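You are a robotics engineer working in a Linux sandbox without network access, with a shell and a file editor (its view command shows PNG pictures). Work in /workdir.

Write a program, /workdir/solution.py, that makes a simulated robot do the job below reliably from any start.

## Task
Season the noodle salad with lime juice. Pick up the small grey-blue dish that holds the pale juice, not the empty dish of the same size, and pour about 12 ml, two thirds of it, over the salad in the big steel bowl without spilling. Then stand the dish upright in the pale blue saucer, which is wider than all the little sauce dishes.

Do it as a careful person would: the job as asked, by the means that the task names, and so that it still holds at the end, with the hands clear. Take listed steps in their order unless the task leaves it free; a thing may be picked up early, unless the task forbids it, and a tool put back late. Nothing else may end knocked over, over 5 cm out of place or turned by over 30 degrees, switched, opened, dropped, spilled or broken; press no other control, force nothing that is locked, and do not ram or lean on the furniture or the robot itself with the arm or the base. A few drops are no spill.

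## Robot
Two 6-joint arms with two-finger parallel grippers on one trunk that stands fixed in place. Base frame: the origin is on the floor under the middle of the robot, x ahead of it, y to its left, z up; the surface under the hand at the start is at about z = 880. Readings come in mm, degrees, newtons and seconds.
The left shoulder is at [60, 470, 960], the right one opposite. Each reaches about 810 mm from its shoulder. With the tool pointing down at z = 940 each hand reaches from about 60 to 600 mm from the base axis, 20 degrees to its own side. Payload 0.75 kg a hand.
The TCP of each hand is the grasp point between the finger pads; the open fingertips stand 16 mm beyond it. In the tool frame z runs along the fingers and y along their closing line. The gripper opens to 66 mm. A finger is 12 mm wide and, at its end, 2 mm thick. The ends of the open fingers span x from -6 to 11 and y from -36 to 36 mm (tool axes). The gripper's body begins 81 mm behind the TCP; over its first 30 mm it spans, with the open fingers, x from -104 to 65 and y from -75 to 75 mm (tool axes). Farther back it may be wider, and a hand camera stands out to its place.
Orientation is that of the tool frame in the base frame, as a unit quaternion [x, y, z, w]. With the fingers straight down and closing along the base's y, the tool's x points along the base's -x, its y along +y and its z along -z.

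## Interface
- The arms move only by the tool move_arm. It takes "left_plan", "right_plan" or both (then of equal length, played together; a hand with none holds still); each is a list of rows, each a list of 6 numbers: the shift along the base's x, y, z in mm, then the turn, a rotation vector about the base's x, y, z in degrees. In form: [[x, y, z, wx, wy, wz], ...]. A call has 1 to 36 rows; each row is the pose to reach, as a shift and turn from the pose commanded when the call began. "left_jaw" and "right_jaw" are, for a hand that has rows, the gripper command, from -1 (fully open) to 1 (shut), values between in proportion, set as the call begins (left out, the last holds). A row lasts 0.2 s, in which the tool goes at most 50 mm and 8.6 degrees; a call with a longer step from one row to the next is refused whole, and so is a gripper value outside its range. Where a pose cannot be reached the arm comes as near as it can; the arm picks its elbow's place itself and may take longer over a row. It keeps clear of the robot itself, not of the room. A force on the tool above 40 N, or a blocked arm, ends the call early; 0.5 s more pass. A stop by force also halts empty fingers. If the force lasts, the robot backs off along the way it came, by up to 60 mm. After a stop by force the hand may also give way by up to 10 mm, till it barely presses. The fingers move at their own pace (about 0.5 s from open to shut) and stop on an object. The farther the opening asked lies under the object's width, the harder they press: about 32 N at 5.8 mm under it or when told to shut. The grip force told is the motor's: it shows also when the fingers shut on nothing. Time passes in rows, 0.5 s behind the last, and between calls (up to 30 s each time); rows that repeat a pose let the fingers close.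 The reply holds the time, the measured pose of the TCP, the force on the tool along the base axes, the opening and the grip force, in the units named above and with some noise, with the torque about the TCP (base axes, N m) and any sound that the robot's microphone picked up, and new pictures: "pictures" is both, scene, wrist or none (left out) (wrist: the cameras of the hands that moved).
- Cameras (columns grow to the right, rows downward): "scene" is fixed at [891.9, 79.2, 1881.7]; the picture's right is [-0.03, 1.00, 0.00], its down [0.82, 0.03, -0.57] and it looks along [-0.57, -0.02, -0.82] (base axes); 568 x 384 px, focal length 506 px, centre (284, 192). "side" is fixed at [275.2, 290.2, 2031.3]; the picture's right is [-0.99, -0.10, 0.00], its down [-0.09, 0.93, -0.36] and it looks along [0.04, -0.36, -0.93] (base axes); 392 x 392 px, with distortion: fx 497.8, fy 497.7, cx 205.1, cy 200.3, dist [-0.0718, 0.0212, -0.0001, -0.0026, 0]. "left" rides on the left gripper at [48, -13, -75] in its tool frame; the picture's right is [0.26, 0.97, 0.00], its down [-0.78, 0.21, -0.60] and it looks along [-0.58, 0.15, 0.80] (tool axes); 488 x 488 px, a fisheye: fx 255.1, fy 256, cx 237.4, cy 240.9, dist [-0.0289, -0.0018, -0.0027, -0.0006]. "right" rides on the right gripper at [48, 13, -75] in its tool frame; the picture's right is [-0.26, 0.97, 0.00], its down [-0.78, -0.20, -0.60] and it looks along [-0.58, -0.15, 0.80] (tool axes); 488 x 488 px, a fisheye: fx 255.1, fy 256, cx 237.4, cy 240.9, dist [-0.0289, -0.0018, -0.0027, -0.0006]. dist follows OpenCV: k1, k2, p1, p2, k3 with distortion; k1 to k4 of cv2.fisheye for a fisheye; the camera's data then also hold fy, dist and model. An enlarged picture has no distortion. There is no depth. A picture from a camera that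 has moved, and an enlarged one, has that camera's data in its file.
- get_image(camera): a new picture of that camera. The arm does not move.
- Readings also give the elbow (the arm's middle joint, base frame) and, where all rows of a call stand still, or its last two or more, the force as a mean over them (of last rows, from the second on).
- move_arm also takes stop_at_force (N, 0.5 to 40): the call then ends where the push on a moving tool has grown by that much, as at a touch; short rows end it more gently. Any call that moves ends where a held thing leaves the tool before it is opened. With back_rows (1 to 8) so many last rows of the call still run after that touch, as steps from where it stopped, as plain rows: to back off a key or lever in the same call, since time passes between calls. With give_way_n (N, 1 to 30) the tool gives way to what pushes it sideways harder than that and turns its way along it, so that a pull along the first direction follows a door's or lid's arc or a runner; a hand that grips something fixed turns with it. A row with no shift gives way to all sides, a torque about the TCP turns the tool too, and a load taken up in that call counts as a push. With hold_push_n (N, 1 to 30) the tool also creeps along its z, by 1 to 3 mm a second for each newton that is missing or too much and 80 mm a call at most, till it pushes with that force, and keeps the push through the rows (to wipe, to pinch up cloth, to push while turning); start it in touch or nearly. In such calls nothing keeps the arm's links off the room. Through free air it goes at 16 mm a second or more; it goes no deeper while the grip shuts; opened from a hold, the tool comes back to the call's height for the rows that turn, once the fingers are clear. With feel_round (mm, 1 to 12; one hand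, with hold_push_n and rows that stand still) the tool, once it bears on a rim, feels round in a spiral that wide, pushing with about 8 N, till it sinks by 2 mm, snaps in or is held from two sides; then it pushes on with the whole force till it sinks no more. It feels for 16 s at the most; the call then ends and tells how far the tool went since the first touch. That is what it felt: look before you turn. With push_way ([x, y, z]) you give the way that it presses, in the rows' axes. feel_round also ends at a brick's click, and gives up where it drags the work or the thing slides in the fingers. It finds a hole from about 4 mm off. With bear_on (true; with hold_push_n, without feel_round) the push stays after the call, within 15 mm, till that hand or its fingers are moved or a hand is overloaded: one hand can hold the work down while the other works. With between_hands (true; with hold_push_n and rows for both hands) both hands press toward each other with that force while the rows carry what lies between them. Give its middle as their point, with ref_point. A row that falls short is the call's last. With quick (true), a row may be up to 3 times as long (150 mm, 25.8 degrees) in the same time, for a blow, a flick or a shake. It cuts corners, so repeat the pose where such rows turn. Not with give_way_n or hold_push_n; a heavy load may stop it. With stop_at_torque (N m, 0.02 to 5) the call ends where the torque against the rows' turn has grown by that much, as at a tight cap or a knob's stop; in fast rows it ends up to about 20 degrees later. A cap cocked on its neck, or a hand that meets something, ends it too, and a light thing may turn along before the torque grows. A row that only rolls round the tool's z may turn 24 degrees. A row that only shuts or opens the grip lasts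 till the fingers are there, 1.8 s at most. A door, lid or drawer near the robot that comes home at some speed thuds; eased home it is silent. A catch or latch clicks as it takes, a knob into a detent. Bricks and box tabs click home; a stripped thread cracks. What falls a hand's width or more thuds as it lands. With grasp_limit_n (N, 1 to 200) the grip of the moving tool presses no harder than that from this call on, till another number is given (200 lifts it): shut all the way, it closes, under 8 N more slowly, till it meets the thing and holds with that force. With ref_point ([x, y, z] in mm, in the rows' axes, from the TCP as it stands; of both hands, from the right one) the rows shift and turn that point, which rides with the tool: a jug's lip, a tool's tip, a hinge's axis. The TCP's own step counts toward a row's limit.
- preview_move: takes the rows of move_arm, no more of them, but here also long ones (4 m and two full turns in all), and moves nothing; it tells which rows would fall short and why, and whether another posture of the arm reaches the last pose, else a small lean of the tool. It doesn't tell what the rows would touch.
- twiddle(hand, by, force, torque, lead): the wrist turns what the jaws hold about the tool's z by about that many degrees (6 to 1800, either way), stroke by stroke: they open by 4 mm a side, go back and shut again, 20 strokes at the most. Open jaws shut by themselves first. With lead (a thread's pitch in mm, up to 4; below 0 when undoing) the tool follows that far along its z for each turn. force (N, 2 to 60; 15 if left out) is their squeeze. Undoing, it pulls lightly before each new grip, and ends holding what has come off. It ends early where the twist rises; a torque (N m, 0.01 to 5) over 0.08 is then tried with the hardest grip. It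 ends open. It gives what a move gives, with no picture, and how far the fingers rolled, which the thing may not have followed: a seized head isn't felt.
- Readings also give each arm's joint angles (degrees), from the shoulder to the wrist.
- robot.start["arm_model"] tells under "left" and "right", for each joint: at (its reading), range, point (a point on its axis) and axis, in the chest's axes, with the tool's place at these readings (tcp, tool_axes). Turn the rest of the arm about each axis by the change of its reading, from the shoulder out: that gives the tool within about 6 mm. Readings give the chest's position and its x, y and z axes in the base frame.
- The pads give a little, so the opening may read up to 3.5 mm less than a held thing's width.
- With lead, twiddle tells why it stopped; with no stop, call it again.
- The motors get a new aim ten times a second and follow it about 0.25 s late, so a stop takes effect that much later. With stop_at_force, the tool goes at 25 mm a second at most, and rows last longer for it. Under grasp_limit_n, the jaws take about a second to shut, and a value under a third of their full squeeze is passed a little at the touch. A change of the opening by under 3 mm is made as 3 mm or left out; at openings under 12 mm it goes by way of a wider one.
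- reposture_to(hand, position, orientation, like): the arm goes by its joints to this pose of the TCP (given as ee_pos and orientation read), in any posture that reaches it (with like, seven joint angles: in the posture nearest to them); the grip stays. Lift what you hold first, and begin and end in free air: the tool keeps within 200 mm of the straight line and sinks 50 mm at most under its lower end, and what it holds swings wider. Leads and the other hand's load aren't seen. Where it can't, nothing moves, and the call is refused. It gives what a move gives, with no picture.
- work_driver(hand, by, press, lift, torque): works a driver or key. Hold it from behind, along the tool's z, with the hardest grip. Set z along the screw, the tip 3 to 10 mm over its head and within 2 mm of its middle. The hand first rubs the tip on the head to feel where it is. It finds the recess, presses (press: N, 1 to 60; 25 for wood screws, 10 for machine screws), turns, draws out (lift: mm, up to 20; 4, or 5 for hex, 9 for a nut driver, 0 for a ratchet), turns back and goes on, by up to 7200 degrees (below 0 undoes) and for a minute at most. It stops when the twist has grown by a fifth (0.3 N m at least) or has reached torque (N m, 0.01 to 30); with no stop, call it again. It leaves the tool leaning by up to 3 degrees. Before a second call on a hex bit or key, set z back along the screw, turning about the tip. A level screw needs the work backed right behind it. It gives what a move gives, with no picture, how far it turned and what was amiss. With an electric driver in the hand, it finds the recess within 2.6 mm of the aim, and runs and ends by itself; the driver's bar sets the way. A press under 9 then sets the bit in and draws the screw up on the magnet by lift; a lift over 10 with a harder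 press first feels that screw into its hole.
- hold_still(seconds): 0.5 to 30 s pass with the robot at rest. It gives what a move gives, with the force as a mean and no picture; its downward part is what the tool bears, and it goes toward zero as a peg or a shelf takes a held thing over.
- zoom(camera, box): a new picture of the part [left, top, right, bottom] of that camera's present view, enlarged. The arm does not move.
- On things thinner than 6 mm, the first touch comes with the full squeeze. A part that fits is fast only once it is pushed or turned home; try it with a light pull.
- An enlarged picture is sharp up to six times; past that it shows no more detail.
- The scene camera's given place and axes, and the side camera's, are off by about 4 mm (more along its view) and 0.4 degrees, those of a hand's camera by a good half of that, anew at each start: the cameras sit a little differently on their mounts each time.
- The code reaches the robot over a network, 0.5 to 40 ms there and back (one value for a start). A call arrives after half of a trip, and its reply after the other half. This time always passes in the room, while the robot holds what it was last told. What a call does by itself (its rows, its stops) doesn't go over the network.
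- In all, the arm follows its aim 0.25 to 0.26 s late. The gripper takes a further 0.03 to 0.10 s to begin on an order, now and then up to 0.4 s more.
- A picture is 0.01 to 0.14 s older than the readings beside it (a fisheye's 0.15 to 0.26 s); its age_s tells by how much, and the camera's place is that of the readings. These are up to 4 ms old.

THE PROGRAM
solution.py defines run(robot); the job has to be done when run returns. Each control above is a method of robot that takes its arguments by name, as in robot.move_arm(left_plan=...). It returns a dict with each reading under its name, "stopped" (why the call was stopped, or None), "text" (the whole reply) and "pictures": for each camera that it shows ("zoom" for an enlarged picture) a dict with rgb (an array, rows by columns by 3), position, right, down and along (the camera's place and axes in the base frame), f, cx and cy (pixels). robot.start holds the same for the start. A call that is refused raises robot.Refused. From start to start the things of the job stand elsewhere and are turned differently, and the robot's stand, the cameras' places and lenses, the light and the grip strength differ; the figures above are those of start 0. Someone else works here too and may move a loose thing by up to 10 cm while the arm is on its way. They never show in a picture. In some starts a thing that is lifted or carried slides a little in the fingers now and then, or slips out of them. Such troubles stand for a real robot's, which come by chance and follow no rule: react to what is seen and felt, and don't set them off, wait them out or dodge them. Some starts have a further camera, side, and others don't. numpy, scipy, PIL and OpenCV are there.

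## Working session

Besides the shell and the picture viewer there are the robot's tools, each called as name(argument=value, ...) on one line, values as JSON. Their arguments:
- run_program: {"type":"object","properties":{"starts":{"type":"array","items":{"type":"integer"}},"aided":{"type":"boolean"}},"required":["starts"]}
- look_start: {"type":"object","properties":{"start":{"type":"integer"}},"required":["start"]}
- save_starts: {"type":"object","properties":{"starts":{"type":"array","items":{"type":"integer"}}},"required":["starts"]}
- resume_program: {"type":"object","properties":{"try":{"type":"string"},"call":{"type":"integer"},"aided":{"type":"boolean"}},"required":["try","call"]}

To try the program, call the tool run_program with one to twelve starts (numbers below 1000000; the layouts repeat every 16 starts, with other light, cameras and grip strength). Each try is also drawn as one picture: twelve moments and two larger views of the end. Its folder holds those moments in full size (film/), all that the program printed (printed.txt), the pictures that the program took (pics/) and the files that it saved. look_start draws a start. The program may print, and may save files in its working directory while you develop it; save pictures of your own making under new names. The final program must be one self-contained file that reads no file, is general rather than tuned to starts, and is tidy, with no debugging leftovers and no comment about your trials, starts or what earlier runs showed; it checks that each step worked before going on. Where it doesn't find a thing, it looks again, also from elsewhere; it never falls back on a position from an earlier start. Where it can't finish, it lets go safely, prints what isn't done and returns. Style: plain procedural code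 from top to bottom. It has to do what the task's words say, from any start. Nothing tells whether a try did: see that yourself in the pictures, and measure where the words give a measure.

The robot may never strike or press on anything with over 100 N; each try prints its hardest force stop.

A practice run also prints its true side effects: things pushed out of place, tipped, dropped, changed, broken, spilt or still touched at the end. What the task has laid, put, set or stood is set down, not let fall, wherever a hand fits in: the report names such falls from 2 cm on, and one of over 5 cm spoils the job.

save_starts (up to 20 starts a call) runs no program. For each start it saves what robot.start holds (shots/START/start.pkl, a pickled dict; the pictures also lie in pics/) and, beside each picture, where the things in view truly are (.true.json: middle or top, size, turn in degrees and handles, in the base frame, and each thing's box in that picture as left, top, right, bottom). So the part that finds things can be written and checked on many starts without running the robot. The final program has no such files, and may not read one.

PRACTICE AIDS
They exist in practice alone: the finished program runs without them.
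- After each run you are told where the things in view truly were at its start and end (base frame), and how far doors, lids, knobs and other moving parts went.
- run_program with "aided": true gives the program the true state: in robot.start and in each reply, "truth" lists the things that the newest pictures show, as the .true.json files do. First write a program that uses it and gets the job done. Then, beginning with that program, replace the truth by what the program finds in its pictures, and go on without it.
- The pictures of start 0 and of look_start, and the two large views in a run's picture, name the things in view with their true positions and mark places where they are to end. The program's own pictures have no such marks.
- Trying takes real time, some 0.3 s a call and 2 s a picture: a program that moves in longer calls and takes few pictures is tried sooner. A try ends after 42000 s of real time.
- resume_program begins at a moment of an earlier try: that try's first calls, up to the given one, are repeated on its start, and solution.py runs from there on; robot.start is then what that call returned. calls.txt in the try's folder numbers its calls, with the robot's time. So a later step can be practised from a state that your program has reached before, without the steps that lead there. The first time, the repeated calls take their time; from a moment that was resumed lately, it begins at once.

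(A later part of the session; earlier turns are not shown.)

run_program(starts=[163,164,165,166,167,168,169,170,171,172,173,174], aided=false)

```text
start 163: the program ran to its end; ended at 112 s after 93 calls; force stops 0; side effects: none; picture: runs/029_start163/film.png
truly, at the start (base frame, mm): grey-blue dish of lime juice middle [419.0, -222.0, 893.0], turned 57.0 degrees; big steel salad bowl middle [360.0, 20.0, 929.0], turned -90.0 degrees; saucer top [555.0, -269.0, 884.0], turned -90.0 degrees; slice of tomato middle [307.0, -58.0, 926.0], turned -90.0 degrees; strip of chilli middle [369.0, -59.0, 909.0], turned -73.0 degrees; slice of tomato middle [313.0, -32.0, 914.0], turned -92.0 degrees; strip of chilli middle [285.0, -26.0, 918.0], turned -78.0 degrees; pinch of chopped herbs middle [328.0, -43.0, 903.0], turned -90.0 degrees; pinch of chopped herbs middle [366.0, -46.0, 903.0], turned -90.0 degrees; slice of tomato middle [335.0, -21.0, 917.0], turned -91.0 degrees; pinch of chopped herbs middle [304.0, -24.0, 903.0], turned -90.0 degrees; pinch of chopped herbs middle [402.0, -38.0, 903.0], turned -90.0 degrees; pinch of chopped herbs middle [345.0, -20.0, 903.0], turned -91.0 degrees; strip of chilli middle [370.0, -14.0, 913.0], turned -83.0 degrees; pale blue saucer middle [555.0, -269.0, 891.0], turned -90.0 degrees; crumb of minced pork middle [289.0, -3.0, 910.0], turned -89.0 degrees
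truly, at the end (base frame, mm): grey-blue dish of lime juice middle [557.0, -269.0, 898.0], turned -17.0 degrees; big steel salad bowl middle [360.0, 20.0, 929.0], turned -90.0 degrees; saucer top [555.0, -269.0, 884.0], turned -90.0 degrees; pale blue saucer middle [555.0, -269.0, 891.0], turned -90.0 degrees; half onion middle [634.0, -165.0, 895.0], turned -90.0 degrees; strip of chilli middle [683.0, -268.0, 896.0], turned -88.0 degrees; lilac dish of chilli strips middle [684.0, -278.0, 890.0], turned -90.0 degrees; strip of chilli middle [690.0, -271.0, 895.0], turned -89.0 degrees; strip of chilli middle [707.0, -283.0, 901.0], turned -90.0 degrees; strip of chilli middle [707.0, -287.0, 899.0], turned -91.0 degrees; strip of chilli middle [397.0, -52.0, 912.0], turned -157.0 degrees; half onion middle [626.0, -74.0, 895.0], turned -90.0 degrees; pinch of chopped herbs middle [405.0, -41.0, 905.0], turned -96.0 degrees; pinch of chopped herbs middle [367.0, -46.0, 903.0], turned -90.0 degrees; red cutting mat middle [630.0, -64.0, 881.0], turned -92.0 degrees; strip of chilli middle [421.0, -12.0, 917.0], turned -136.0 degrees
Poured about 55% of the juice over the salad.
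The dish stands in the saucer.

start 164: the program ran to its end; ended at 164 s after 133 calls; force stops 0; side effects: chilli strip was pushed out of place; herbs was pushed out of place; chilli strip was pushed out of place; herbs was pushed out of place; chilli strip was pushed out of place; pork was pushed out of place; picture: runs/029_start164/film.png
truly, at the start (base frame, mm): grey-blue dish of lime juice middle [351.0, -346.0, 893.0], turned 131.0 degrees; big steel salad bowl middle [360.0, 20.0, 929.0], turned -90.0 degrees; saucer top [555.0, -269.0, 884.0], turned -90.0 degrees; slice of tomato middle [307.0, -58.0, 926.0], turned -90.0 degrees; slice of tomato middle [313.0, -32.0, 914.0], turned -92.0 degrees; strip of chilli middle [285.0, -26.0, 918.0], turned -78.0 degrees; pinch of chopped herbs middle [328.0, -43.0, 903.0], turned -90.0 degrees; pinch of chopped herbs middle [366.0, -46.0, 903.0], turned -90.0 degrees; slice of tomato middle [335.0, -21.0, 917.0], turned -91.0 degrees; pinch of chopped herbs middle [304.0, -24.0, 903.0], turned -90.0 degrees; pale blue saucer middle [555.0, -269.0, 891.0], turned -90.0 degrees; pinch of chopped herbs middle [345.0, -20.0, 903.0], turned -91.0 degrees; crumb of minced pork middle [289.0, -3.0, 910.0], turned -89.0 degrees; pinch of chopped herbs middle [402.0, -38.0, 903.0], turned -90.0 degrees; strip of chilli middle [370.0, -14.0, 913.0], turned -83.0 degrees; strip of chilli middle [391.0, -6.0, 922.0], turned -90.0 degrees
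truly, at the end (base frame, mm): grey-blue dish of lime juice middle [553.0, -267.0, 898.0], turned 58.0 degrees; big steel salad bowl middle [360.0, 20.0, 929.0], turned -90.0 degrees; saucer top [553.0, -270.0, 884.0], turned -90.0 degrees; pale blue saucer middle [553.0, -270.0, 891.0], turned -90.0 degrees; half onion middle [634.0, -165.0, 895.0], turned -90.0 degrees; strip of chilli middle [683.0, -268.0, 896.0], turned -88.0 degrees; lilac dish of chilli strips middle [684.0, -277.0, 890.0], turned -90.0 degrees; strip of chilli middle [690.0, -270.0, 895.0], turned -89.0 degrees; strip of chilli middle [707.0, -283.0, 901.0], turned -90.0 degrees; strip of chilli middle [707.0, -287.0, 899.0], turned -91.0 degrees; half onion middle [626.0, -74.0, 895.0], turned -90.0 degrees; pinch of chopped herbs middle [372.0, -44.0, 914.0], turned -49.0 degrees; pinch of chopped herbs middle [401.0, -40.0, 903.0], turned -93.0 degrees; pinch of chopped herbs middle [366.0, -47.0, 903.0], turned -92.0 degrees; red cutting mat middle [630.0, -64.0, 881.0], turned -92.0 degrees; strip of chilli middle [383.0, -26.0, 909.0], turned -18.0 degrees
Poured about 62% of the juice over the salad.
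The dish stands in the saucer.

start 165: the program ran to its end; ended at 113 s after 92 calls; force stops 0; side effects: none; picture: runs/029_start165/film.png
truly, at the start (base frame, mm): grey-blue dish of lime juice middle [335.0, -281.0, 893.0], turned -12.0 degrees; big steel salad bowl middle [360.0, 20.0, 929.0], turned -90.0 degrees; saucer top [555.0, -269.0, 884.0], turned -90.0 degrees; slice of tomato middle [307.0, -58.0, 926.0], turned -90.0 degrees; crumb of minced pork middle [372.0, -62.0, 914.0], turned -87.0 degrees; crumb of minced pork middle [361.0, -57.0, 911.0], turned -86.0 degrees; strip of chilli middle [369.0, -59.0, 909.0], turned -73.0 degrees; crumb of minced pork middle [352.0, -54.0, 910.0], turned -90.0 degrees; slice of tomato middle [313.0, -32.0, 914.0], turned -92.0 degrees; strip of chilli middle [285.0, -26.0, 918.0], turned -78.0 degrees; pinch of chopped herbs middle [328.0, -43.0, 903.0], turned -90.0 degrees; pinch of chopped herbs middle [366.0, -46.0, 903.0], turned -90.0 degrees; crumb of minced pork middle [382.0, -43.0, 911.0], turned -90.0 degrees; slice of tomato middle [335.0, -21.0, 917.0], turned -91.0 degrees; pale blue saucer middle [555.0, -269.0, 891.0], turned -90.0 degrees; pinch of chopped herbs middle [304.0, -24.0, 903.0], turned -90.0 degrees
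truly, at the end (base frame, mm): grey-blue dish of lime juice middle [556.0, -269.0, 898.0], turned -77.0 degrees; big steel salad bowl middle [360.0, 20.0, 929.0], turned -90.0 degrees; saucer top [555.0, -269.0, 884.0], turned -90.0 degrees; pale blue saucer middle [555.0, -269.0, 891.0], turned -90.0 degrees; half onion middle [634.0, -165.0, 895.0], turned -90.0 degrees; strip of chilli middle [683.0, -268.0, 896.0], turned -88.0 degrees; lilac dish of chilli strips middle [684.0, -278.0, 890.0], turned -90.0 degrees; strip of chilli middle [690.0, -271.0, 895.0], turned -89.0 degrees; strip of chilli middle [707.0, -283.0, 901.0], turned -90.0 degrees; strip of chilli middle [707.0, -287.0, 899.0], turned -91.0 degrees; crumb of minced pork middle [402.0, -52.0, 912.0], turned -129.0 degrees; crumb of minced pork middle [373.0, -62.0, 911.0], turned -104.0 degrees; half onion middle [626.0, -74.0, 895.0], turned -90.0 degrees; strip of chilli middle [366.0, -56.0, 910.0], turned -65.0 degrees; crumb of minced pork middle [363.0, -53.0, 910.0], turned -114.0 degrees; pinch of chopped herbs middle [403.0, -41.0, 904.0], turned -91.0 degrees
Poured about 65% of the juice over the salad.
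The dish stands in the saucer.

start 166: the program ran to its end; ended at 116 s after 95 calls; force stops 0; side effects: none; picture: runs/029_start166/film.png
truly, at the start (base frame, mm): grey-blue dish of lime juice middle [321.0, -335.0, 893.0], turned -172.0 degrees; big steel salad bowl middle [360.0, 20.0, 929.0], turned -90.0 degrees; saucer top [555.0, -269.0, 884.0], turned -90.0 degrees; slice of tomato middle [307.0, -58.0, 926.0], turned -90.0 degrees; crumb of minced pork middle [372.0, -62.0, 914.0], turned -87.0 degrees; crumb of minced pork middle [361.0, -57.0, 911.0], turned -86.0 degrees; strip of chilli middle [369.0, -59.0, 909.0], turned -73.0 degrees; crumb of minced pork middle [352.0, -54.0, 910.0], turned -90.0 degrees; pale blue saucer middle [555.0, -269.0, 891.0], turned -90.0 degrees; slice of tomato middle [313.0, -32.0, 914.0], turned -92.0 degrees; strip of chilli middle [285.0, -26.0, 918.0], turned -78.0 degrees; pinch of chopped herbs middle [328.0, -43.0, 903.0], turned -90.0 degrees; pinch of chopped herbs middle [366.0, -46.0, 903.0], turned -90.0 degrees; crumb of minced pork middle [382.0, -43.0, 911.0], turned -90.0 degrees; slice of tomato middle [335.0, -21.0, 917.0], turned -91.0 degrees; pinch of chopped herbs middle [304.0, -24.0, 903.0], turned -90.0 degrees
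truly, at the end (base frame, mm): grey-blue dish of lime juice middle [553.0, -273.0, 898.0], turned 132.0 degrees; big steel salad bowl middle [360.0, 20.0, 929.0], turned -90.0 degrees; saucer top [552.0, -271.0, 884.0], turned -91.0 degrees; pale blue saucer middle [552.0, -271.0, 891.0], turned -91.0 degrees; strip of chilli middle [683.0, -268.0, 896.0], turned -88.0 degrees; half onion middle [634.0, -165.0, 895.0], turned -90.0 degrees; lilac dish of chilli strips middle [684.0, -277.0, 890.0], turned -90.0 degrees; strip of chilli middle [690.0, -270.0, 895.0], turned -89.0 degrees; strip of chilli middle [707.0, -283.0, 901.0], turned -90.0 degrees; strip of chilli middle [707.0, -287.0, 899.0], turned -91.0 degrees; half onion middle [626.0, -74.0, 895.0], turned -90.0 degrees; crumb of minced pork middle [372.0, -60.0, 912.0], turned -69.0 degrees; strip of chilli middle [369.0, -55.0, 910.0], turned -62.0 degrees; crumb of minced pork middle [380.0, -46.0, 911.0], turned -88.0 degrees; crumb of minced pork middle [362.0, -53.0, 910.0], turned -101.0 degrees; pinch of chopped herbs middle [405.0, -40.0, 904.0], turned -92.0 degrees
Poured about 57% of the juice over the salad.
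The dish stands in the saucer.

start 167: the program ran to its end; ended at 112 s after 95 calls; force stops 0; side effects: none; picture: runs/029_start167/film.png
truly, at the start (base frame, mm): grey-blue dish of lime juice middle [300.0, -156.0, 893.0], turned 78.0 degrees; big steel salad bowl middle [360.0, 70.0, 929.0], turned -90.0 degrees; saucer top [555.0, -219.0, 884.0], turned -90.0 degrees; slice of tomato middle [307.0, -8.0, 926.0], turned -90.0 degrees; crumb of minced pork middle [372.0, -12.0, 914.0], turned -87.0 degrees; crumb of minced pork middle [361.0, -7.0, 911.0], turned -86.0 degrees; crumb of minced pork middle [352.0, -4.0, 910.0], turned -90.0 degrees; strip of chilli middle [369.0, -9.0, 909.0], turned -73.0 degrees; slice of tomato middle [313.0, 18.0, 914.0], turned -92.0 degrees; strip of chilli middle [285.0, 24.0, 918.0], turned -78.0 degrees; pinch of chopped herbs middle [328.0, 7.0, 903.0], turned -90.0 degrees; pinch of chopped herbs middle [366.0, 4.0, 903.0], turned -90.0 degrees; crumb of minced pork middle [382.0, 7.0, 911.0], turned -90.0 degrees; slice of tomato middle [335.0, 29.0, 917.0], turned -91.0 degrees; pinch of chopped herbs middle [304.0, 26.0, 903.0], turned -90.0 degrees; pinch of chopped herbs middle [345.0, 30.0, 903.0], turned -91.0 degrees
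truly, at the end (base frame, mm): grey-blue dish of lime juice middle [552.0, -222.0, 898.0], turned 29.0 degrees; big steel salad bowl middle [360.0, 70.0, 929.0], turned -90.0 degrees; saucer top [551.0, -222.0, 884.0], turned -91.0 degrees; pale blue saucer middle [551.0, -222.0, 891.0], turned -91.0 degrees; strip of chilli middle [683.0, -218.0, 896.0], turned -88.0 degrees; half onion middle [634.0, -115.0, 895.0], turned -90.0 degrees; lilac dish of chilli strips middle [684.0, -228.0, 890.0], turned -90.0 degrees; strip of chilli middle [690.0, -221.0, 895.0], turned -89.0 degrees; strip of chilli middle [707.0, -233.0, 901.0], turned -90.0 degrees; strip of chilli middle [707.0, -237.0, 899.0], turned -91.0 degrees; half onion middle [626.0, -24.0, 895.0], turned -90.0 degrees; crumb of minced pork middle [372.0, -10.0, 911.0], turned -91.0 degrees; pinch of chopped herbs middle [412.0, 6.0, 914.0], turned -72.0 degrees; strip of chilli middle [367.0, -5.0, 912.0], turned 32.0 degrees; crumb of minced pork middle [369.0, 1.0, 910.0], turned -110.0 degrees; top drawer middle [439.0, -115.0, 764.0], slid to 0.0 (shut 0.0, open 475.0)
truly, parts that move: top drawer slides from 0 (shut) to 475 (open) mm: 0 at the start, 0 to 0 on the way, 0 at the end
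Poured about 65% of the juice over the salad.
The dish stands in the saucer.

start 168: the program ran to its end; ended at 120 s after 99 calls; force stops 0; side effects: none; picture: runs/029_start168/film.png
truly, at the start (base frame, mm): grey-blue dish of lime juice middle [394.0, -148.0, 893.0], turned 19.0 degrees; big steel salad bowl middle [360.0, 70.0, 929.0], turned -90.0 degrees; saucer top [555.0, -219.0, 884.0], turned -90.0 degrees; slice of tomato middle [307.0, -8.0, 926.0], turned -90.0 degrees; crumb of minced pork middle [372.0, -12.0, 914.0], turned -87.0 degrees; strip of chilli middle [369.0, -9.0, 909.0], turned -73.0 degrees; slice of tomato middle [313.0, 18.0, 914.0], turned -92.0 degrees; strip of chilli middle [285.0, 24.0, 918.0], turned -78.0 degrees; pinch of chopped herbs middle [328.0, 7.0, 903.0], turned -90.0 degrees; pinch of chopped herbs middle [366.0, 4.0, 903.0], turned -90.0 degrees; slice of tomato middle [335.0, 29.0, 917.0], turned -91.0 degrees; pinch of chopped herbs middle [304.0, 26.0, 903.0], turned -90.0 degrees; pinch of chopped herbs middle [345.0, 30.0, 903.0], turned -91.0 degrees; strip of chilli middle [370.0, 36.0, 913.0], turned -83.0 degrees; pinch of chopped herbs middle [402.0, 12.0, 903.0], turned -90.0 degrees; crumb of minced pork middle [289.0, 47.0, 910.0], turned -89.0 degrees
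truly, at the end (base frame, mm): grey-blue dish of lime juice middle [557.0, -219.0, 898.0], turned -59.0 degrees; big steel salad bowl middle [360.0, 70.0, 929.0], turned -90.0 degrees; saucer top [555.0, -220.0, 884.0], turned -90.0 degrees; pale blue saucer middle [555.0, -220.0, 891.0], turned -90.0 degrees; strip of chilli middle [683.0, -218.0, 896.0], turned -88.0 degrees; half onion middle [634.0, -115.0, 895.0], turned -90.0 degrees; lilac dish of chilli strips middle [684.0, -227.0, 890.0], turned -90.0 degrees; strip of chilli middle [690.0, -220.0, 895.0], turned -89.0 degrees; strip of chilli middle [707.0, -233.0, 901.0], turned -90.0 degrees; strip of chilli middle [707.0, -237.0, 899.0], turned -91.0 degrees; half onion middle [626.0, -24.0, 895.0], turned -90.0 degrees; crumb of minced pork middle [375.0, -10.0, 911.0], turned -91.0 degrees; strip of chilli middle [365.0, -5.0, 910.0], turned -64.0 degrees; top drawer middle [439.0, -115.0, 764.0], slid to 0.0 (shut 0.0, open 475.0); pinch of chopped herbs middle [404.0, 11.0, 903.0], turned -91.0 degrees; red cutting mat middle [630.0, -14.0, 881.0], turned -92.0 degrees
truly, parts that move: top drawer slides from 0 (shut) to 475 (open) mm: 0 at the start, 0 to 0 on the way, 0 at the end
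Poured about 61% of the juice over the salad.
The dish stands in the saucer.

start 169: the program ran to its end; ended at 113 s after 94 calls; force stops 0; side effects: none; picture: runs/029_start169/film.png
truly, at the start (base frame, mm): grey-blue dish of lime juice middle [422.0, -161.0, 893.0], turned 101.0 degrees; big steel salad bowl middle [360.0, 120.0, 929.0], turned -90.0 degrees; saucer top [555.0, -169.0, 884.0], turned -90.0 degrees; slice of tomato middle [307.0, 42.0, 926.0], turned -90.0 degrees; crumb of minced pork middle [372.0, 38.0, 914.0], turned -87.0 degrees; crumb of minced pork middle [361.0, 43.0, 911.0], turned -86.0 degrees; strip of chilli middle [369.0, 41.0, 909.0], turned -73.0 degrees; crumb of minced pork middle [352.0, 46.0, 910.0], turned -90.0 degrees; slice of tomato middle [313.0, 68.0, 914.0], turned -92.0 degrees; strip of chilli middle [285.0, 74.0, 918.0], turned -78.0 degrees; pinch of chopped herbs middle [328.0, 57.0, 903.0], turned -90.0 degrees; pinch of chopped herbs middle [366.0, 54.0, 903.0], turned -90.0 degrees; slice of tomato middle [357.0, 192.0, 915.0], turned -88.0 degrees; slice of tomato middle [350.0, 184.0, 919.0], turned -88.0 degrees; slice of tomato middle [335.0, 79.0, 917.0], turned -91.0 degrees; strip of chilli middle [391.0, 188.0, 917.0], turned -85.0 degrees
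truly, at the end (base frame, mm): grey-blue dish of lime juice middle [554.0, -170.0, 898.0], turned 35.0 degrees; big steel salad bowl middle [360.0, 120.0, 929.0], turned -90.0 degrees; saucer top [552.0, -171.0, 884.0], turned -90.0 degrees; pale blue saucer middle [552.0, -171.0, 891.0], turned -90.0 degrees; strip of chilli middle [683.0, -168.0, 896.0], turned -88.0 degrees; lilac dish of chilli strips middle [684.0, -178.0, 890.0], turned -90.0 degrees; strip of chilli middle [690.0, -171.0, 895.0], turned -89.0 degrees; half onion middle [634.0, -65.0, 895.0], turned -90.0 degrees; strip of chilli middle [707.0, -183.0, 901.0], turned -90.0 degrees; strip of chilli middle [707.0, -187.0, 899.0], turned -91.0 degrees; half onion middle [626.0, 26.0, 895.0], turned -90.0 degrees; crumb of minced pork middle [372.0, 39.0, 911.0], turned -87.0 degrees; strip of chilli middle [366.0, 45.0, 910.0], turned -62.0 degrees; red cutting mat middle [630.0, 36.0, 881.0], turned -92.0 degrees; pinch of chopped herbs middle [404.0, 60.0, 904.0], turned -92.0 degrees; crumb of minced pork middle [359.0, 47.0, 910.0], turned -109.0 degrees
Poured about 60% of the juice over the salad.
The dish stands in the saucer.

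start 170: the program ran to its end; ended at 108 s after 92 calls; force stops 0; side effects: none; picture: runs/029_start170/film.png
truly, at the start (base frame, mm): grey-blue dish of lime juice middle [286.0, -82.0, 893.0], turned 154.0 degrees; big steel salad bowl middle [360.0, 120.0, 929.0], turned -90.0 degrees; saucer top [555.0, -169.0, 884.0], turned -90.0 degrees; slice of tomato middle [307.0, 42.0, 926.0], turned -90.0 degrees; crumb of minced pork middle [372.0, 38.0, 914.0], turned -87.0 degrees; crumb of minced pork middle [361.0, 43.0, 911.0], turned -86.0 degrees; strip of chilli middle [369.0, 41.0, 909.0], turned -73.0 degrees; crumb of minced pork middle [352.0, 46.0, 910.0], turned -90.0 degrees; slice of tomato middle [313.0, 68.0, 914.0], turned -92.0 degrees; pinch of chopped herbs middle [328.0, 57.0, 903.0], turned -90.0 degrees; strip of chilli middle [285.0, 74.0, 918.0], turned -78.0 degrees; crumb of minced pork middle [382.0, 57.0, 911.0], turned -90.0 degrees; slice of tomato middle [357.0, 192.0, 915.0], turned -88.0 degrees; pinch of chopped herbs middle [366.0, 54.0, 903.0], turned -90.0 degrees; slice of tomato middle [350.0, 184.0, 919.0], turned -88.0 degrees; slice of tomato middle [335.0, 79.0, 917.0], turned -91.0 degrees
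truly, at the end (base frame, mm): grey-blue dish of lime juice middle [553.0, -172.0, 898.0], turned 117.0 degrees; big steel salad bowl middle [360.0, 120.0, 929.0], turned -90.0 degrees; saucer top [552.0, -172.0, 884.0], turned -91.0 degrees; pale blue saucer middle [552.0, -172.0, 891.0], turned -91.0 degrees; strip of chilli middle [683.0, -168.0, 896.0], turned -88.0 degrees; half onion middle [634.0, -65.0, 895.0], turned -90.0 degrees; lilac dish of chilli strips middle [684.0, -177.0, 890.0], turned -90.0 degrees; strip of chilli middle [690.0, -170.0, 895.0], turned -89.0 degrees; strip of chilli middle [707.0, -183.0, 901.0], turned -90.0 degrees; strip of chilli middle [707.0, -187.0, 899.0], turned -91.0 degrees; half onion middle [626.0, 26.0, 895.0], turned -90.0 degrees; crumb of minced pork middle [372.0, 42.0, 911.0], turned -85.0 degrees; top drawer middle [439.0, -65.0, 764.0], slid to 0.0 (shut 0.0, open 475.0); strip of chilli middle [367.0, 49.0, 910.0], turned -68.0 degrees; crumb of minced pork middle [378.0, 54.0, 911.0], turned -41.0 degrees; red cutting mat middle [630.0, 36.0, 881.0], turned -92.0 degrees
truly, parts that move: top drawer slides from 0 (shut) to 475 (open) mm: 0 at the start, 0 to 0 on the way, 0 at the end
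Poured about 60% of the juice over the salad.
The dish stands in the saucer.

start 171: the program ran to its end; ended at 176 s after 146 calls; force stops 0; side effects: lime dish tipped; spilled 6 ml or g; chilli strip was pushed out of place; chilli strip was pushed out of place; lime dish was dropped, not set down; something was spilt; picture: runs/029_start171/film.png
truly, at the start (base frame, mm): grey-blue dish of lime juice middle [482.0, -290.0, 893.0], turned 88.0 degrees; big steel salad bowl middle [410.0, 20.0, 929.0], turned -90.0 degrees; saucer top [605.0, -269.0, 884.0], turned -90.0 degrees; slice of tomato middle [357.0, -58.0, 926.0], turned -90.0 degrees; crumb of minced pork middle [422.0, -62.0, 914.0], turned -87.0 degrees; strip of chilli middle [335.0, -26.0, 918.0], turned -78.0 degrees; slice of tomato middle [363.0, -32.0, 914.0], turned -92.0 degrees; strip of chilli middle [419.0, -59.0, 909.0], turned -73.0 degrees; pinch of chopped herbs middle [378.0, -43.0, 903.0], turned -90.0 degrees; slice of tomato middle [385.0, -21.0, 917.0], turned -91.0 degrees; pinch of chopped herbs middle [416.0, -46.0, 903.0], turned -90.0 degrees; pinch of chopped herbs middle [354.0, -24.0, 903.0], turned -90.0 degrees; pinch of chopped herbs middle [395.0, -20.0, 903.0], turned -91.0 degrees; strip of chilli middle [420.0, -14.0, 913.0], turned -83.0 degrees; pinch of chopped herbs middle [452.0, -38.0, 903.0], turned -90.0 degrees; slice of tomato middle [335.0, 24.0, 921.0], turned -80.0 degrees
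truly, at the end (base frame, mm): grey-blue dish of lime juice middle [498.0, -210.0, 893.0], turned 10.0 degrees; big steel salad bowl middle [410.0, 20.0, 929.0], turned -90.0 degrees; saucer top [605.0, -269.0, 884.0], turned -90.0 degrees; pale blue saucer middle [605.0, -269.0, 891.0], turned -90.0 degrees; strip of chilli middle [391.0, 395.0, 881.0], turned -138.0 degrees; strip of chilli middle [733.0, -268.0, 896.0], turned -88.0 degrees; lilac dish of chilli strips middle [734.0, -278.0, 890.0], turned -90.0 degrees; strip of chilli middle [740.0, -271.0, 895.0], turned -89.0 degrees; crumb of minced pork middle [426.0, -56.0, 911.0], turned -87.0 degrees; half onion middle [684.0, -165.0, 895.0], turned -90.0 degrees; strip of chilli middle [418.0, -52.0, 909.0], turned -59.0 degrees; strip of chilli middle [757.0, -287.0, 899.0], turned -91.0 degrees; strip of chilli middle [757.0, -283.0, 901.0], turned -90.0 degrees; slice of tomato middle [363.0, -52.0, 917.0], turned -84.0 degrees; pinch of chopped herbs middle [417.0, -45.0, 903.0], turned -90.0 degrees; strip of chilli middle [432.0, -40.0, 909.0], turned 23.0 degrees
Poured about 60% of the juice over the salad.
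Not done: standing the dish in the saucer (the dish of lime juice was not found).

start 172: the program ran to its end; ended at 109 s after 92 calls; force stops 0; side effects: none; picture: runs/029_start172/film.png
truly, at the start (base frame, mm): grey-blue dish of lime juice middle [464.0, -142.0, 893.0], turned 178.0 degrees; big steel salad bowl middle [410.0, 70.0, 929.0], turned -90.0 degrees; saucer top [605.0, -219.0, 884.0], turned -90.0 degrees; slice of tomato middle [357.0, -8.0, 926.0], turned -90.0 degrees; strip of chilli middle [335.0, 24.0, 918.0], turned -78.0 degrees; slice of tomato middle [363.0, 18.0, 914.0], turned -92.0 degrees; crumb of minced pork middle [411.0, -8.0, 911.0], turned -86.0 degrees; crumb of minced pork middle [402.0, -4.0, 910.0], turned -90.0 degrees; crumb of minced pork middle [422.0, -12.0, 914.0], turned -87.0 degrees; strip of chilli middle [419.0, -9.0, 909.0], turned -73.0 degrees; pinch of chopped herbs middle [378.0, 7.0, 903.0], turned -90.0 degrees; slice of tomato middle [385.0, 29.0, 917.0], turned -91.0 degrees; pinch of chopped herbs middle [354.0, 26.0, 903.0], turned -90.0 degrees; pinch of chopped herbs middle [416.0, 4.0, 903.0], turned -90.0 degrees; pinch of chopped herbs middle [395.0, 30.0, 903.0], turned -91.0 degrees; slice of tomato middle [335.0, 74.0, 921.0], turned -80.0 degrees
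truly, at the end (base frame, mm): grey-blue dish of lime juice middle [601.0, -221.0, 898.0], turned 103.0 degrees; big steel salad bowl middle [410.0, 70.0, 929.0], turned -90.0 degrees; saucer top [602.0, -221.0, 884.0], turned -90.0 degrees; pale blue saucer middle [602.0, -221.0, 891.0], turned -90.0 degrees; strip of chilli middle [733.0, -218.0, 896.0], turned -88.0 degrees; half onion middle [684.0, -115.0, 895.0], turned -90.0 degrees; lilac dish of chilli strips middle [734.0, -228.0, 890.0], turned -90.0 degrees; strip of chilli middle [740.0, -221.0, 895.0], turned -89.0 degrees; strip of chilli middle [757.0, -233.0, 901.0], turned -90.0 degrees; strip of chilli middle [757.0, -237.0, 899.0], turned -91.0 degrees; half onion middle [676.0, -24.0, 895.0], turned -90.0 degrees; crumb of minced pork middle [420.0, -10.0, 911.0], turned -80.0 degrees; strip of chilli middle [415.0, -4.0, 911.0], turned -57.0 degrees; pinch of chopped herbs middle [454.0, 10.0, 903.0], turned -90.0 degrees; red cutting mat middle [680.0, -14.0, 881.0], turned -92.0 degrees; crumb of minced pork middle [408.0, -3.0, 910.0], turned -104.0 degrees
Poured about 59% of the juice over the salad.
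The dish stands in the saucer.

start 173: the program ran to its end; ended at 114 s after 94 calls; force stops 0; side effects: herbs was pushed out of place; herbs was pushed out of place; chilli strip was pushed out of place; chilli strip was pushed out of place; tomato slice was pushed out of place; tomato slice was pushed out of place; picture: runs/029_start173/film.png
truly, at the start (base frame, mm): grey-blue dish of lime juice middle [432.0, -116.0, 893.0], turned 44.0 degrees; big steel salad bowl middle [360.0, 120.0, 929.0], turned -90.0 degrees; saucer top [555.0, -169.0, 884.0], turned -90.0 degrees; slice of tomato middle [307.0, 42.0, 926.0], turned -90.0 degrees; strip of chilli middle [285.0, 74.0, 918.0], turned -78.0 degrees; slice of tomato middle [313.0, 68.0, 914.0], turned -92.0 degrees; strip of chilli middle [369.0, 41.0, 909.0], turned -73.0 degrees; pinch of chopped herbs middle [328.0, 57.0, 903.0], turned -90.0 degrees; slice of tomato middle [335.0, 79.0, 917.0], turned -91.0 degrees; pinch of chopped herbs middle [366.0, 54.0, 903.0], turned -90.0 degrees; pinch of chopped herbs middle [304.0, 76.0, 903.0], turned -90.0 degrees; pinch of chopped herbs middle [345.0, 80.0, 903.0], turned -91.0 degrees; strip of chilli middle [370.0, 86.0, 913.0], turned -83.0 degrees; slice of tomato middle [285.0, 124.0, 921.0], turned -80.0 degrees; pinch of chopped herbs middle [283.0, 110.0, 917.0], turned -88.0 degrees; pinch of chopped herbs middle [402.0, 62.0, 903.0], turned -90.0 degrees
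truly, at the end (base frame, mm): grey-blue dish of lime juice middle [555.0, -168.0, 898.0], turned -29.0 degrees; big steel salad bowl middle [360.0, 120.0, 929.0], turned -90.0 degrees; saucer top [555.0, -170.0, 884.0], turned -90.0 degrees; pale blue saucer middle [555.0, -170.0, 891.0], turned -90.0 degrees; strip of chilli middle [683.0, -168.0, 896.0], turned -88.0 degrees; half onion middle [634.0, -65.0, 895.0], turned -90.0 degrees; lilac dish of chilli strips middle [684.0, -177.0, 890.0], turned -90.0 degrees; strip of chilli middle [690.0, -170.0, 895.0], turned -89.0 degrees; strip of chilli middle [707.0, -183.0, 901.0], turned -90.0 degrees; strip of chilli middle [707.0, -187.0, 899.0], turned -91.0 degrees; pinch of chopped herbs middle [510.0, 4.0, 894.0], turned -112.0 degrees; half onion middle [626.0, 26.0, 895.0], turned -90.0 degrees; strip of chilli middle [374.0, 48.0, 912.0], turned -73.0 degrees; red cutting mat middle [630.0, 36.0, 881.0], turned -92.0 degrees; strip of chilli middle [418.0, 73.0, 909.0], turned -134.0 degrees; pinch of chopped herbs middle [403.0, 62.0, 903.0], turned -90.0 degrees
Poured about 63% of the juice over the salad.
The dish stands in the saucer.

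start 174: the program ran to its end; ended at 115 s after 94 calls; force stops 0; side effects: none; picture: runs/029_start174/film.png
truly, at the start (base frame, mm): grey-blue dish of lime juice middle [405.0, -246.0, 893.0], turned -94.0 degrees; big steel salad bowl middle [410.0, 70.0, 929.0], turned -90.0 degrees; saucer top [605.0, -219.0, 884.0], turned -90.0 degrees; slice of tomato middle [357.0, -8.0, 926.0], turned -90.0 degrees; strip of chilli middle [335.0, 24.0, 918.0], turned -78.0 degrees; slice of tomato middle [363.0, 18.0, 914.0], turned -92.0 degrees; strip of chilli middle [419.0, -9.0, 909.0], turned -73.0 degrees; pinch of chopped herbs middle [378.0, 7.0, 903.0], turned -90.0 degrees; slice of tomato middle [385.0, 29.0, 917.0], turned -91.0 degrees; pinch of chopped herbs middle [416.0, 4.0, 903.0], turned -90.0 degrees; pinch of chopped herbs middle [354.0, 26.0, 903.0], turned -90.0 degrees; pinch of chopped herbs middle [395.0, 30.0, 903.0], turned -91.0 degrees; strip of chilli middle [420.0, 36.0, 913.0], turned -83.0 degrees; slice of tomato middle [335.0, 74.0, 921.0], turned -80.0 degrees; pinch of chopped herbs middle [333.0, 60.0, 917.0], turned -88.0 degrees; pinch of chopped herbs middle [452.0, 12.0, 903.0], turned -90.0 degrees
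truly, at the end (base frame, mm): grey-blue dish of lime juice middle [606.0, -220.0, 898.0], turned -160.0 degrees; big steel salad bowl middle [410.0, 70.0, 929.0], turned -90.0 degrees; saucer top [604.0, -220.0, 884.0], turned -90.0 degrees; pale blue saucer middle [604.0, -220.0, 891.0], turned -90.0 degrees; strip of chilli middle [733.0, -218.0, 896.0], turned -88.0 degrees; half onion middle [684.0, -115.0, 895.0], turned -90.0 degrees; lilac dish of chilli strips middle [734.0, -228.0, 890.0], turned -90.0 degrees; strip of chilli middle [740.0, -221.0, 895.0], turned -89.0 degrees; strip of chilli middle [757.0, -233.0, 901.0], turned -90.0 degrees; strip of chilli middle [757.0, -237.0, 899.0], turned -91.0 degrees; half onion middle [676.0, -24.0, 895.0], turned -90.0 degrees; strip of chilli middle [418.0, -4.0, 910.0], turned -59.0 degrees; pinch of chopped herbs middle [455.0, 12.0, 903.0], turned -88.0 degrees; red cutting mat middle [680.0, -14.0, 881.0], turned -92.0 degrees; pinch of chopped herbs middle [420.0, 4.0, 903.0], turned -87.0 degrees; strip of chilli middle [430.0, 26.0, 909.0], turned -111.0 degrees
Poured about 61% of the juice over the salad.
The dish stands in the saucer.
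```

```bash
cd /workdir
ls runs/029_start171 runs/029_start171/pics | head -150 | tr '\n' ' '; echo; cat runs/029_start171/calls.txt | cut -c1-170 | sed -n 1,150p
```

```text
runs/029_start171: calls.txt film film.png pics printed.txt solution.py  runs/029_start171/pics: 000_left.json 000_left.png 000_right.json 000_right.png 000_scene.json 000_scene.png 000_side.json 000_side.png 002_right.json 002_right.png 006_right.json 006_right.png 007_zoom.json 007_zoom.png 009_right.json 009_right.png 010_zoom.json 010_zoom.png 013_right.json 013_right.png 014_zoom.json 014_zoom.png 023_right.json 023_right.png 024_zoom.json 024_zoom.png 030_right.json 030_right.png 031_zoom.json 031_zoom.png 033_right.json 033_right.png 034_zoom.json 034_zoom.png 037_right.json 037_right.png 038_zoom.json 038_zoom.png 040_right.json 040_right.png 041_zoom.json 041_zoom.png 044_right.json 044_right.png 045_zoom.json 045_zoom.png 058_right.json 058_right.png 059_zoom.json 059_zoom.png 061_right.json 061_right.png 062_zoom.json 062_zoom.png 065_right.json 065_right.png 066_zoom.json 066_zoom.png 071_right.json 071_right.png 072_zoom.json 072_zoom.png 078_right.json 078_right.png 079_zoom.json 079_zoom.png 081_right.json 081_right.png 082_zoom.json 082_zoom.png 085_right.json 085_right.png 086_zoom.json 086_zoom.png 089_right.json 089_right.png 090_right.json 090_right.png 091_zoom.json 091_zoom.png 093_right.json 093_right.png 094_zoom.json 094_zoom.png 097_right.json 097_right.png 098_zoom.json 098_zoom.png 101_right.json 101_right.png 102_zoom.json 102_zoom.png 105_right.json 105_right.png 106_zoom.json 106_zoom.png 108_right.json 108_right.png 109_zoom.json 109_zoom.png 112_right.json 112_right.png 113_zoom.json 113_zoom.png 115_right.json 115_right.png 116_zoom.json 116_zoom.png 120_right.json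 120_right.png 121_zoom.json 121_zoom.png 123_right.json 123_right.png 124_zoom.json 124_zoom.png 126_right.json 126_right.png 127_zoom.json 127_zoom.png 133_right.json 133_right.png 134_zoom.json 134_zoom.png 135_scene.json 135_scene.png 136_side.json 136_side.png 138_right.json 138_right.png 139_zoom.json 139_zoom.png 141_right.json 141_right.png 142_zoom.json 142_zoom.png 145_right.json 145_right.png 147_right.json 147_right.png 148_zoom.json 
1 3.0 s move_arm
2 3.1 s get_image
3 4.1 s move_arm
4 6.7 s move_arm
5 6.8 s get_image
6 6.9 s zoom
7 9.6 s move_arm
8 9.6 s get_image
9 9.8 s zoom
10 11.8 s move_arm
11 11.8 s get_image
12 12.0 s zoom
13 13.8 s move_arm
14 15.3 s move_arm
15 16.9 s move_arm
16 18.5 s move_arm
17 21.4 s move_arm
18 23.0 s move_arm
19 23.0 s get_image
20 23.0 s zoom
21 26.4 s move_arm
22 27.6 s move_arm
23 28.7 s move_arm
24 29.9 s move_arm
25 29.9 s get_image
26 29.9 s zoom
27 32.7 s move_arm
28 32.7 s get_image
29 32.7 s zoom
30 37.1 s move_arm
31 37.1 s get_image
32 37.2 s zoom
33 40.3 s move_arm
34 40.4 s get_image
35 40.4 s zoom
36 43.1 s move_arm
37 43.2 s get_image
38 43.2 s zoom
39 45.6 s move_arm
40 47.1 s move_arm
41 48.7 s move_arm
42 51.5 s move_arm
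43 54.2 s move_arm
44 56.6 s move_arm
45 58.7 s move_arm
46 59.5 s move_arm
47 61.0 s move_arm
48 61.0 s get_image
49 61.2 s zoom
50 64.0 s move_arm
51 64.1 s get_image
52 64.2 s zoom
53 66.3 s move_arm
54 66.3 s get_image
55 66.5 s zoom
56 68.2 s move_arm
57 71.2 s move_arm
58 72.7 s move_arm
59 72.8 s get_image
60 72.8 s zoom
61 76.0 s move_arm
62 77.1 s move_arm
63 78.3 s move_arm
64 79.4 s move_arm
65 79.5 s get_image
66 79.5 s zoom
67 82.2 s move_arm
68 82.2 s get_image
69 82.3 s zoom
70 86.7 s move_arm
71 86.7 s get_image
72 86.7 s zoom
73 93.3 s move_arm
74 93.4 s get_image
75 93.5 s get_image
76 93.5 s zoom
77 97.7 s move_arm
78 97.7 s get_image
79 97.8 s zoom
80 101.8 s move_arm
81 101.8 s get_image
82 101.8 s zoom
83 108.1 s move_arm
84 108.1 s get_image
85 108.2 s zoom
86 114.5 s move_arm
87 114.5 s get_image
88 114.6 s zoom
89 119.4 s move_arm
90 119.5 s get_image
91 119.5 s zoom
92 123.7 s move_arm
93 123.8 s get_image
94 123.8 s zoom
95 129.5 s move_arm
96 129.5 s get_image
97 129.6 s zoom
98 132.6 s move_arm
99 133.8 s hold_still
100 133.8 s get_image
101 133.9 s zoom
102 135.3 s hold_still
103 135.4 s get_image
104 135.4 s zoom
105 136.9 s hold_still
106 136.9 s get_image
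107 137.0 s zoom
108 141.6 s move_arm
109 142.9 s move_arm
110 143.6 s move_arm
111 147.6 s move_arm
112 147.7 s get_image
113 147.8 s zoom
114 148.2 s get_image
115 148.2 s get_image
116 150.3 s move_arm
117 150.4 s get_image
118 150.5 s zoom
119 153.4 s move_arm
120 153.4 s get_image
121 153.6 s zoom
122 156.3 s move_arm
123 156.3 s get_image
124 159.5 s move_arm
125 159.5 s get_image
126 159.7 s zoom
127 160.0 s zoom
128 163.3 s move_arm
129 163.4 s get_image
130 163.5 s get_image
131 163.6 s get_image
132 166.5 s move_arm
133 166.5 s get_image
134 166.7 s get_image
135 166.7 s get_image
136 166.9 s get_image
137 167.0 s get_image
138 170.3 s move_arm
139 170.3 s get_image
140 170.5 s zoom
141 170.7 s get_image
142 170.8 s get_image
143 174.5 s move_arm
144 174.5 s get_image
145 174.7 s zoom
146 176.1 s move_arm
```

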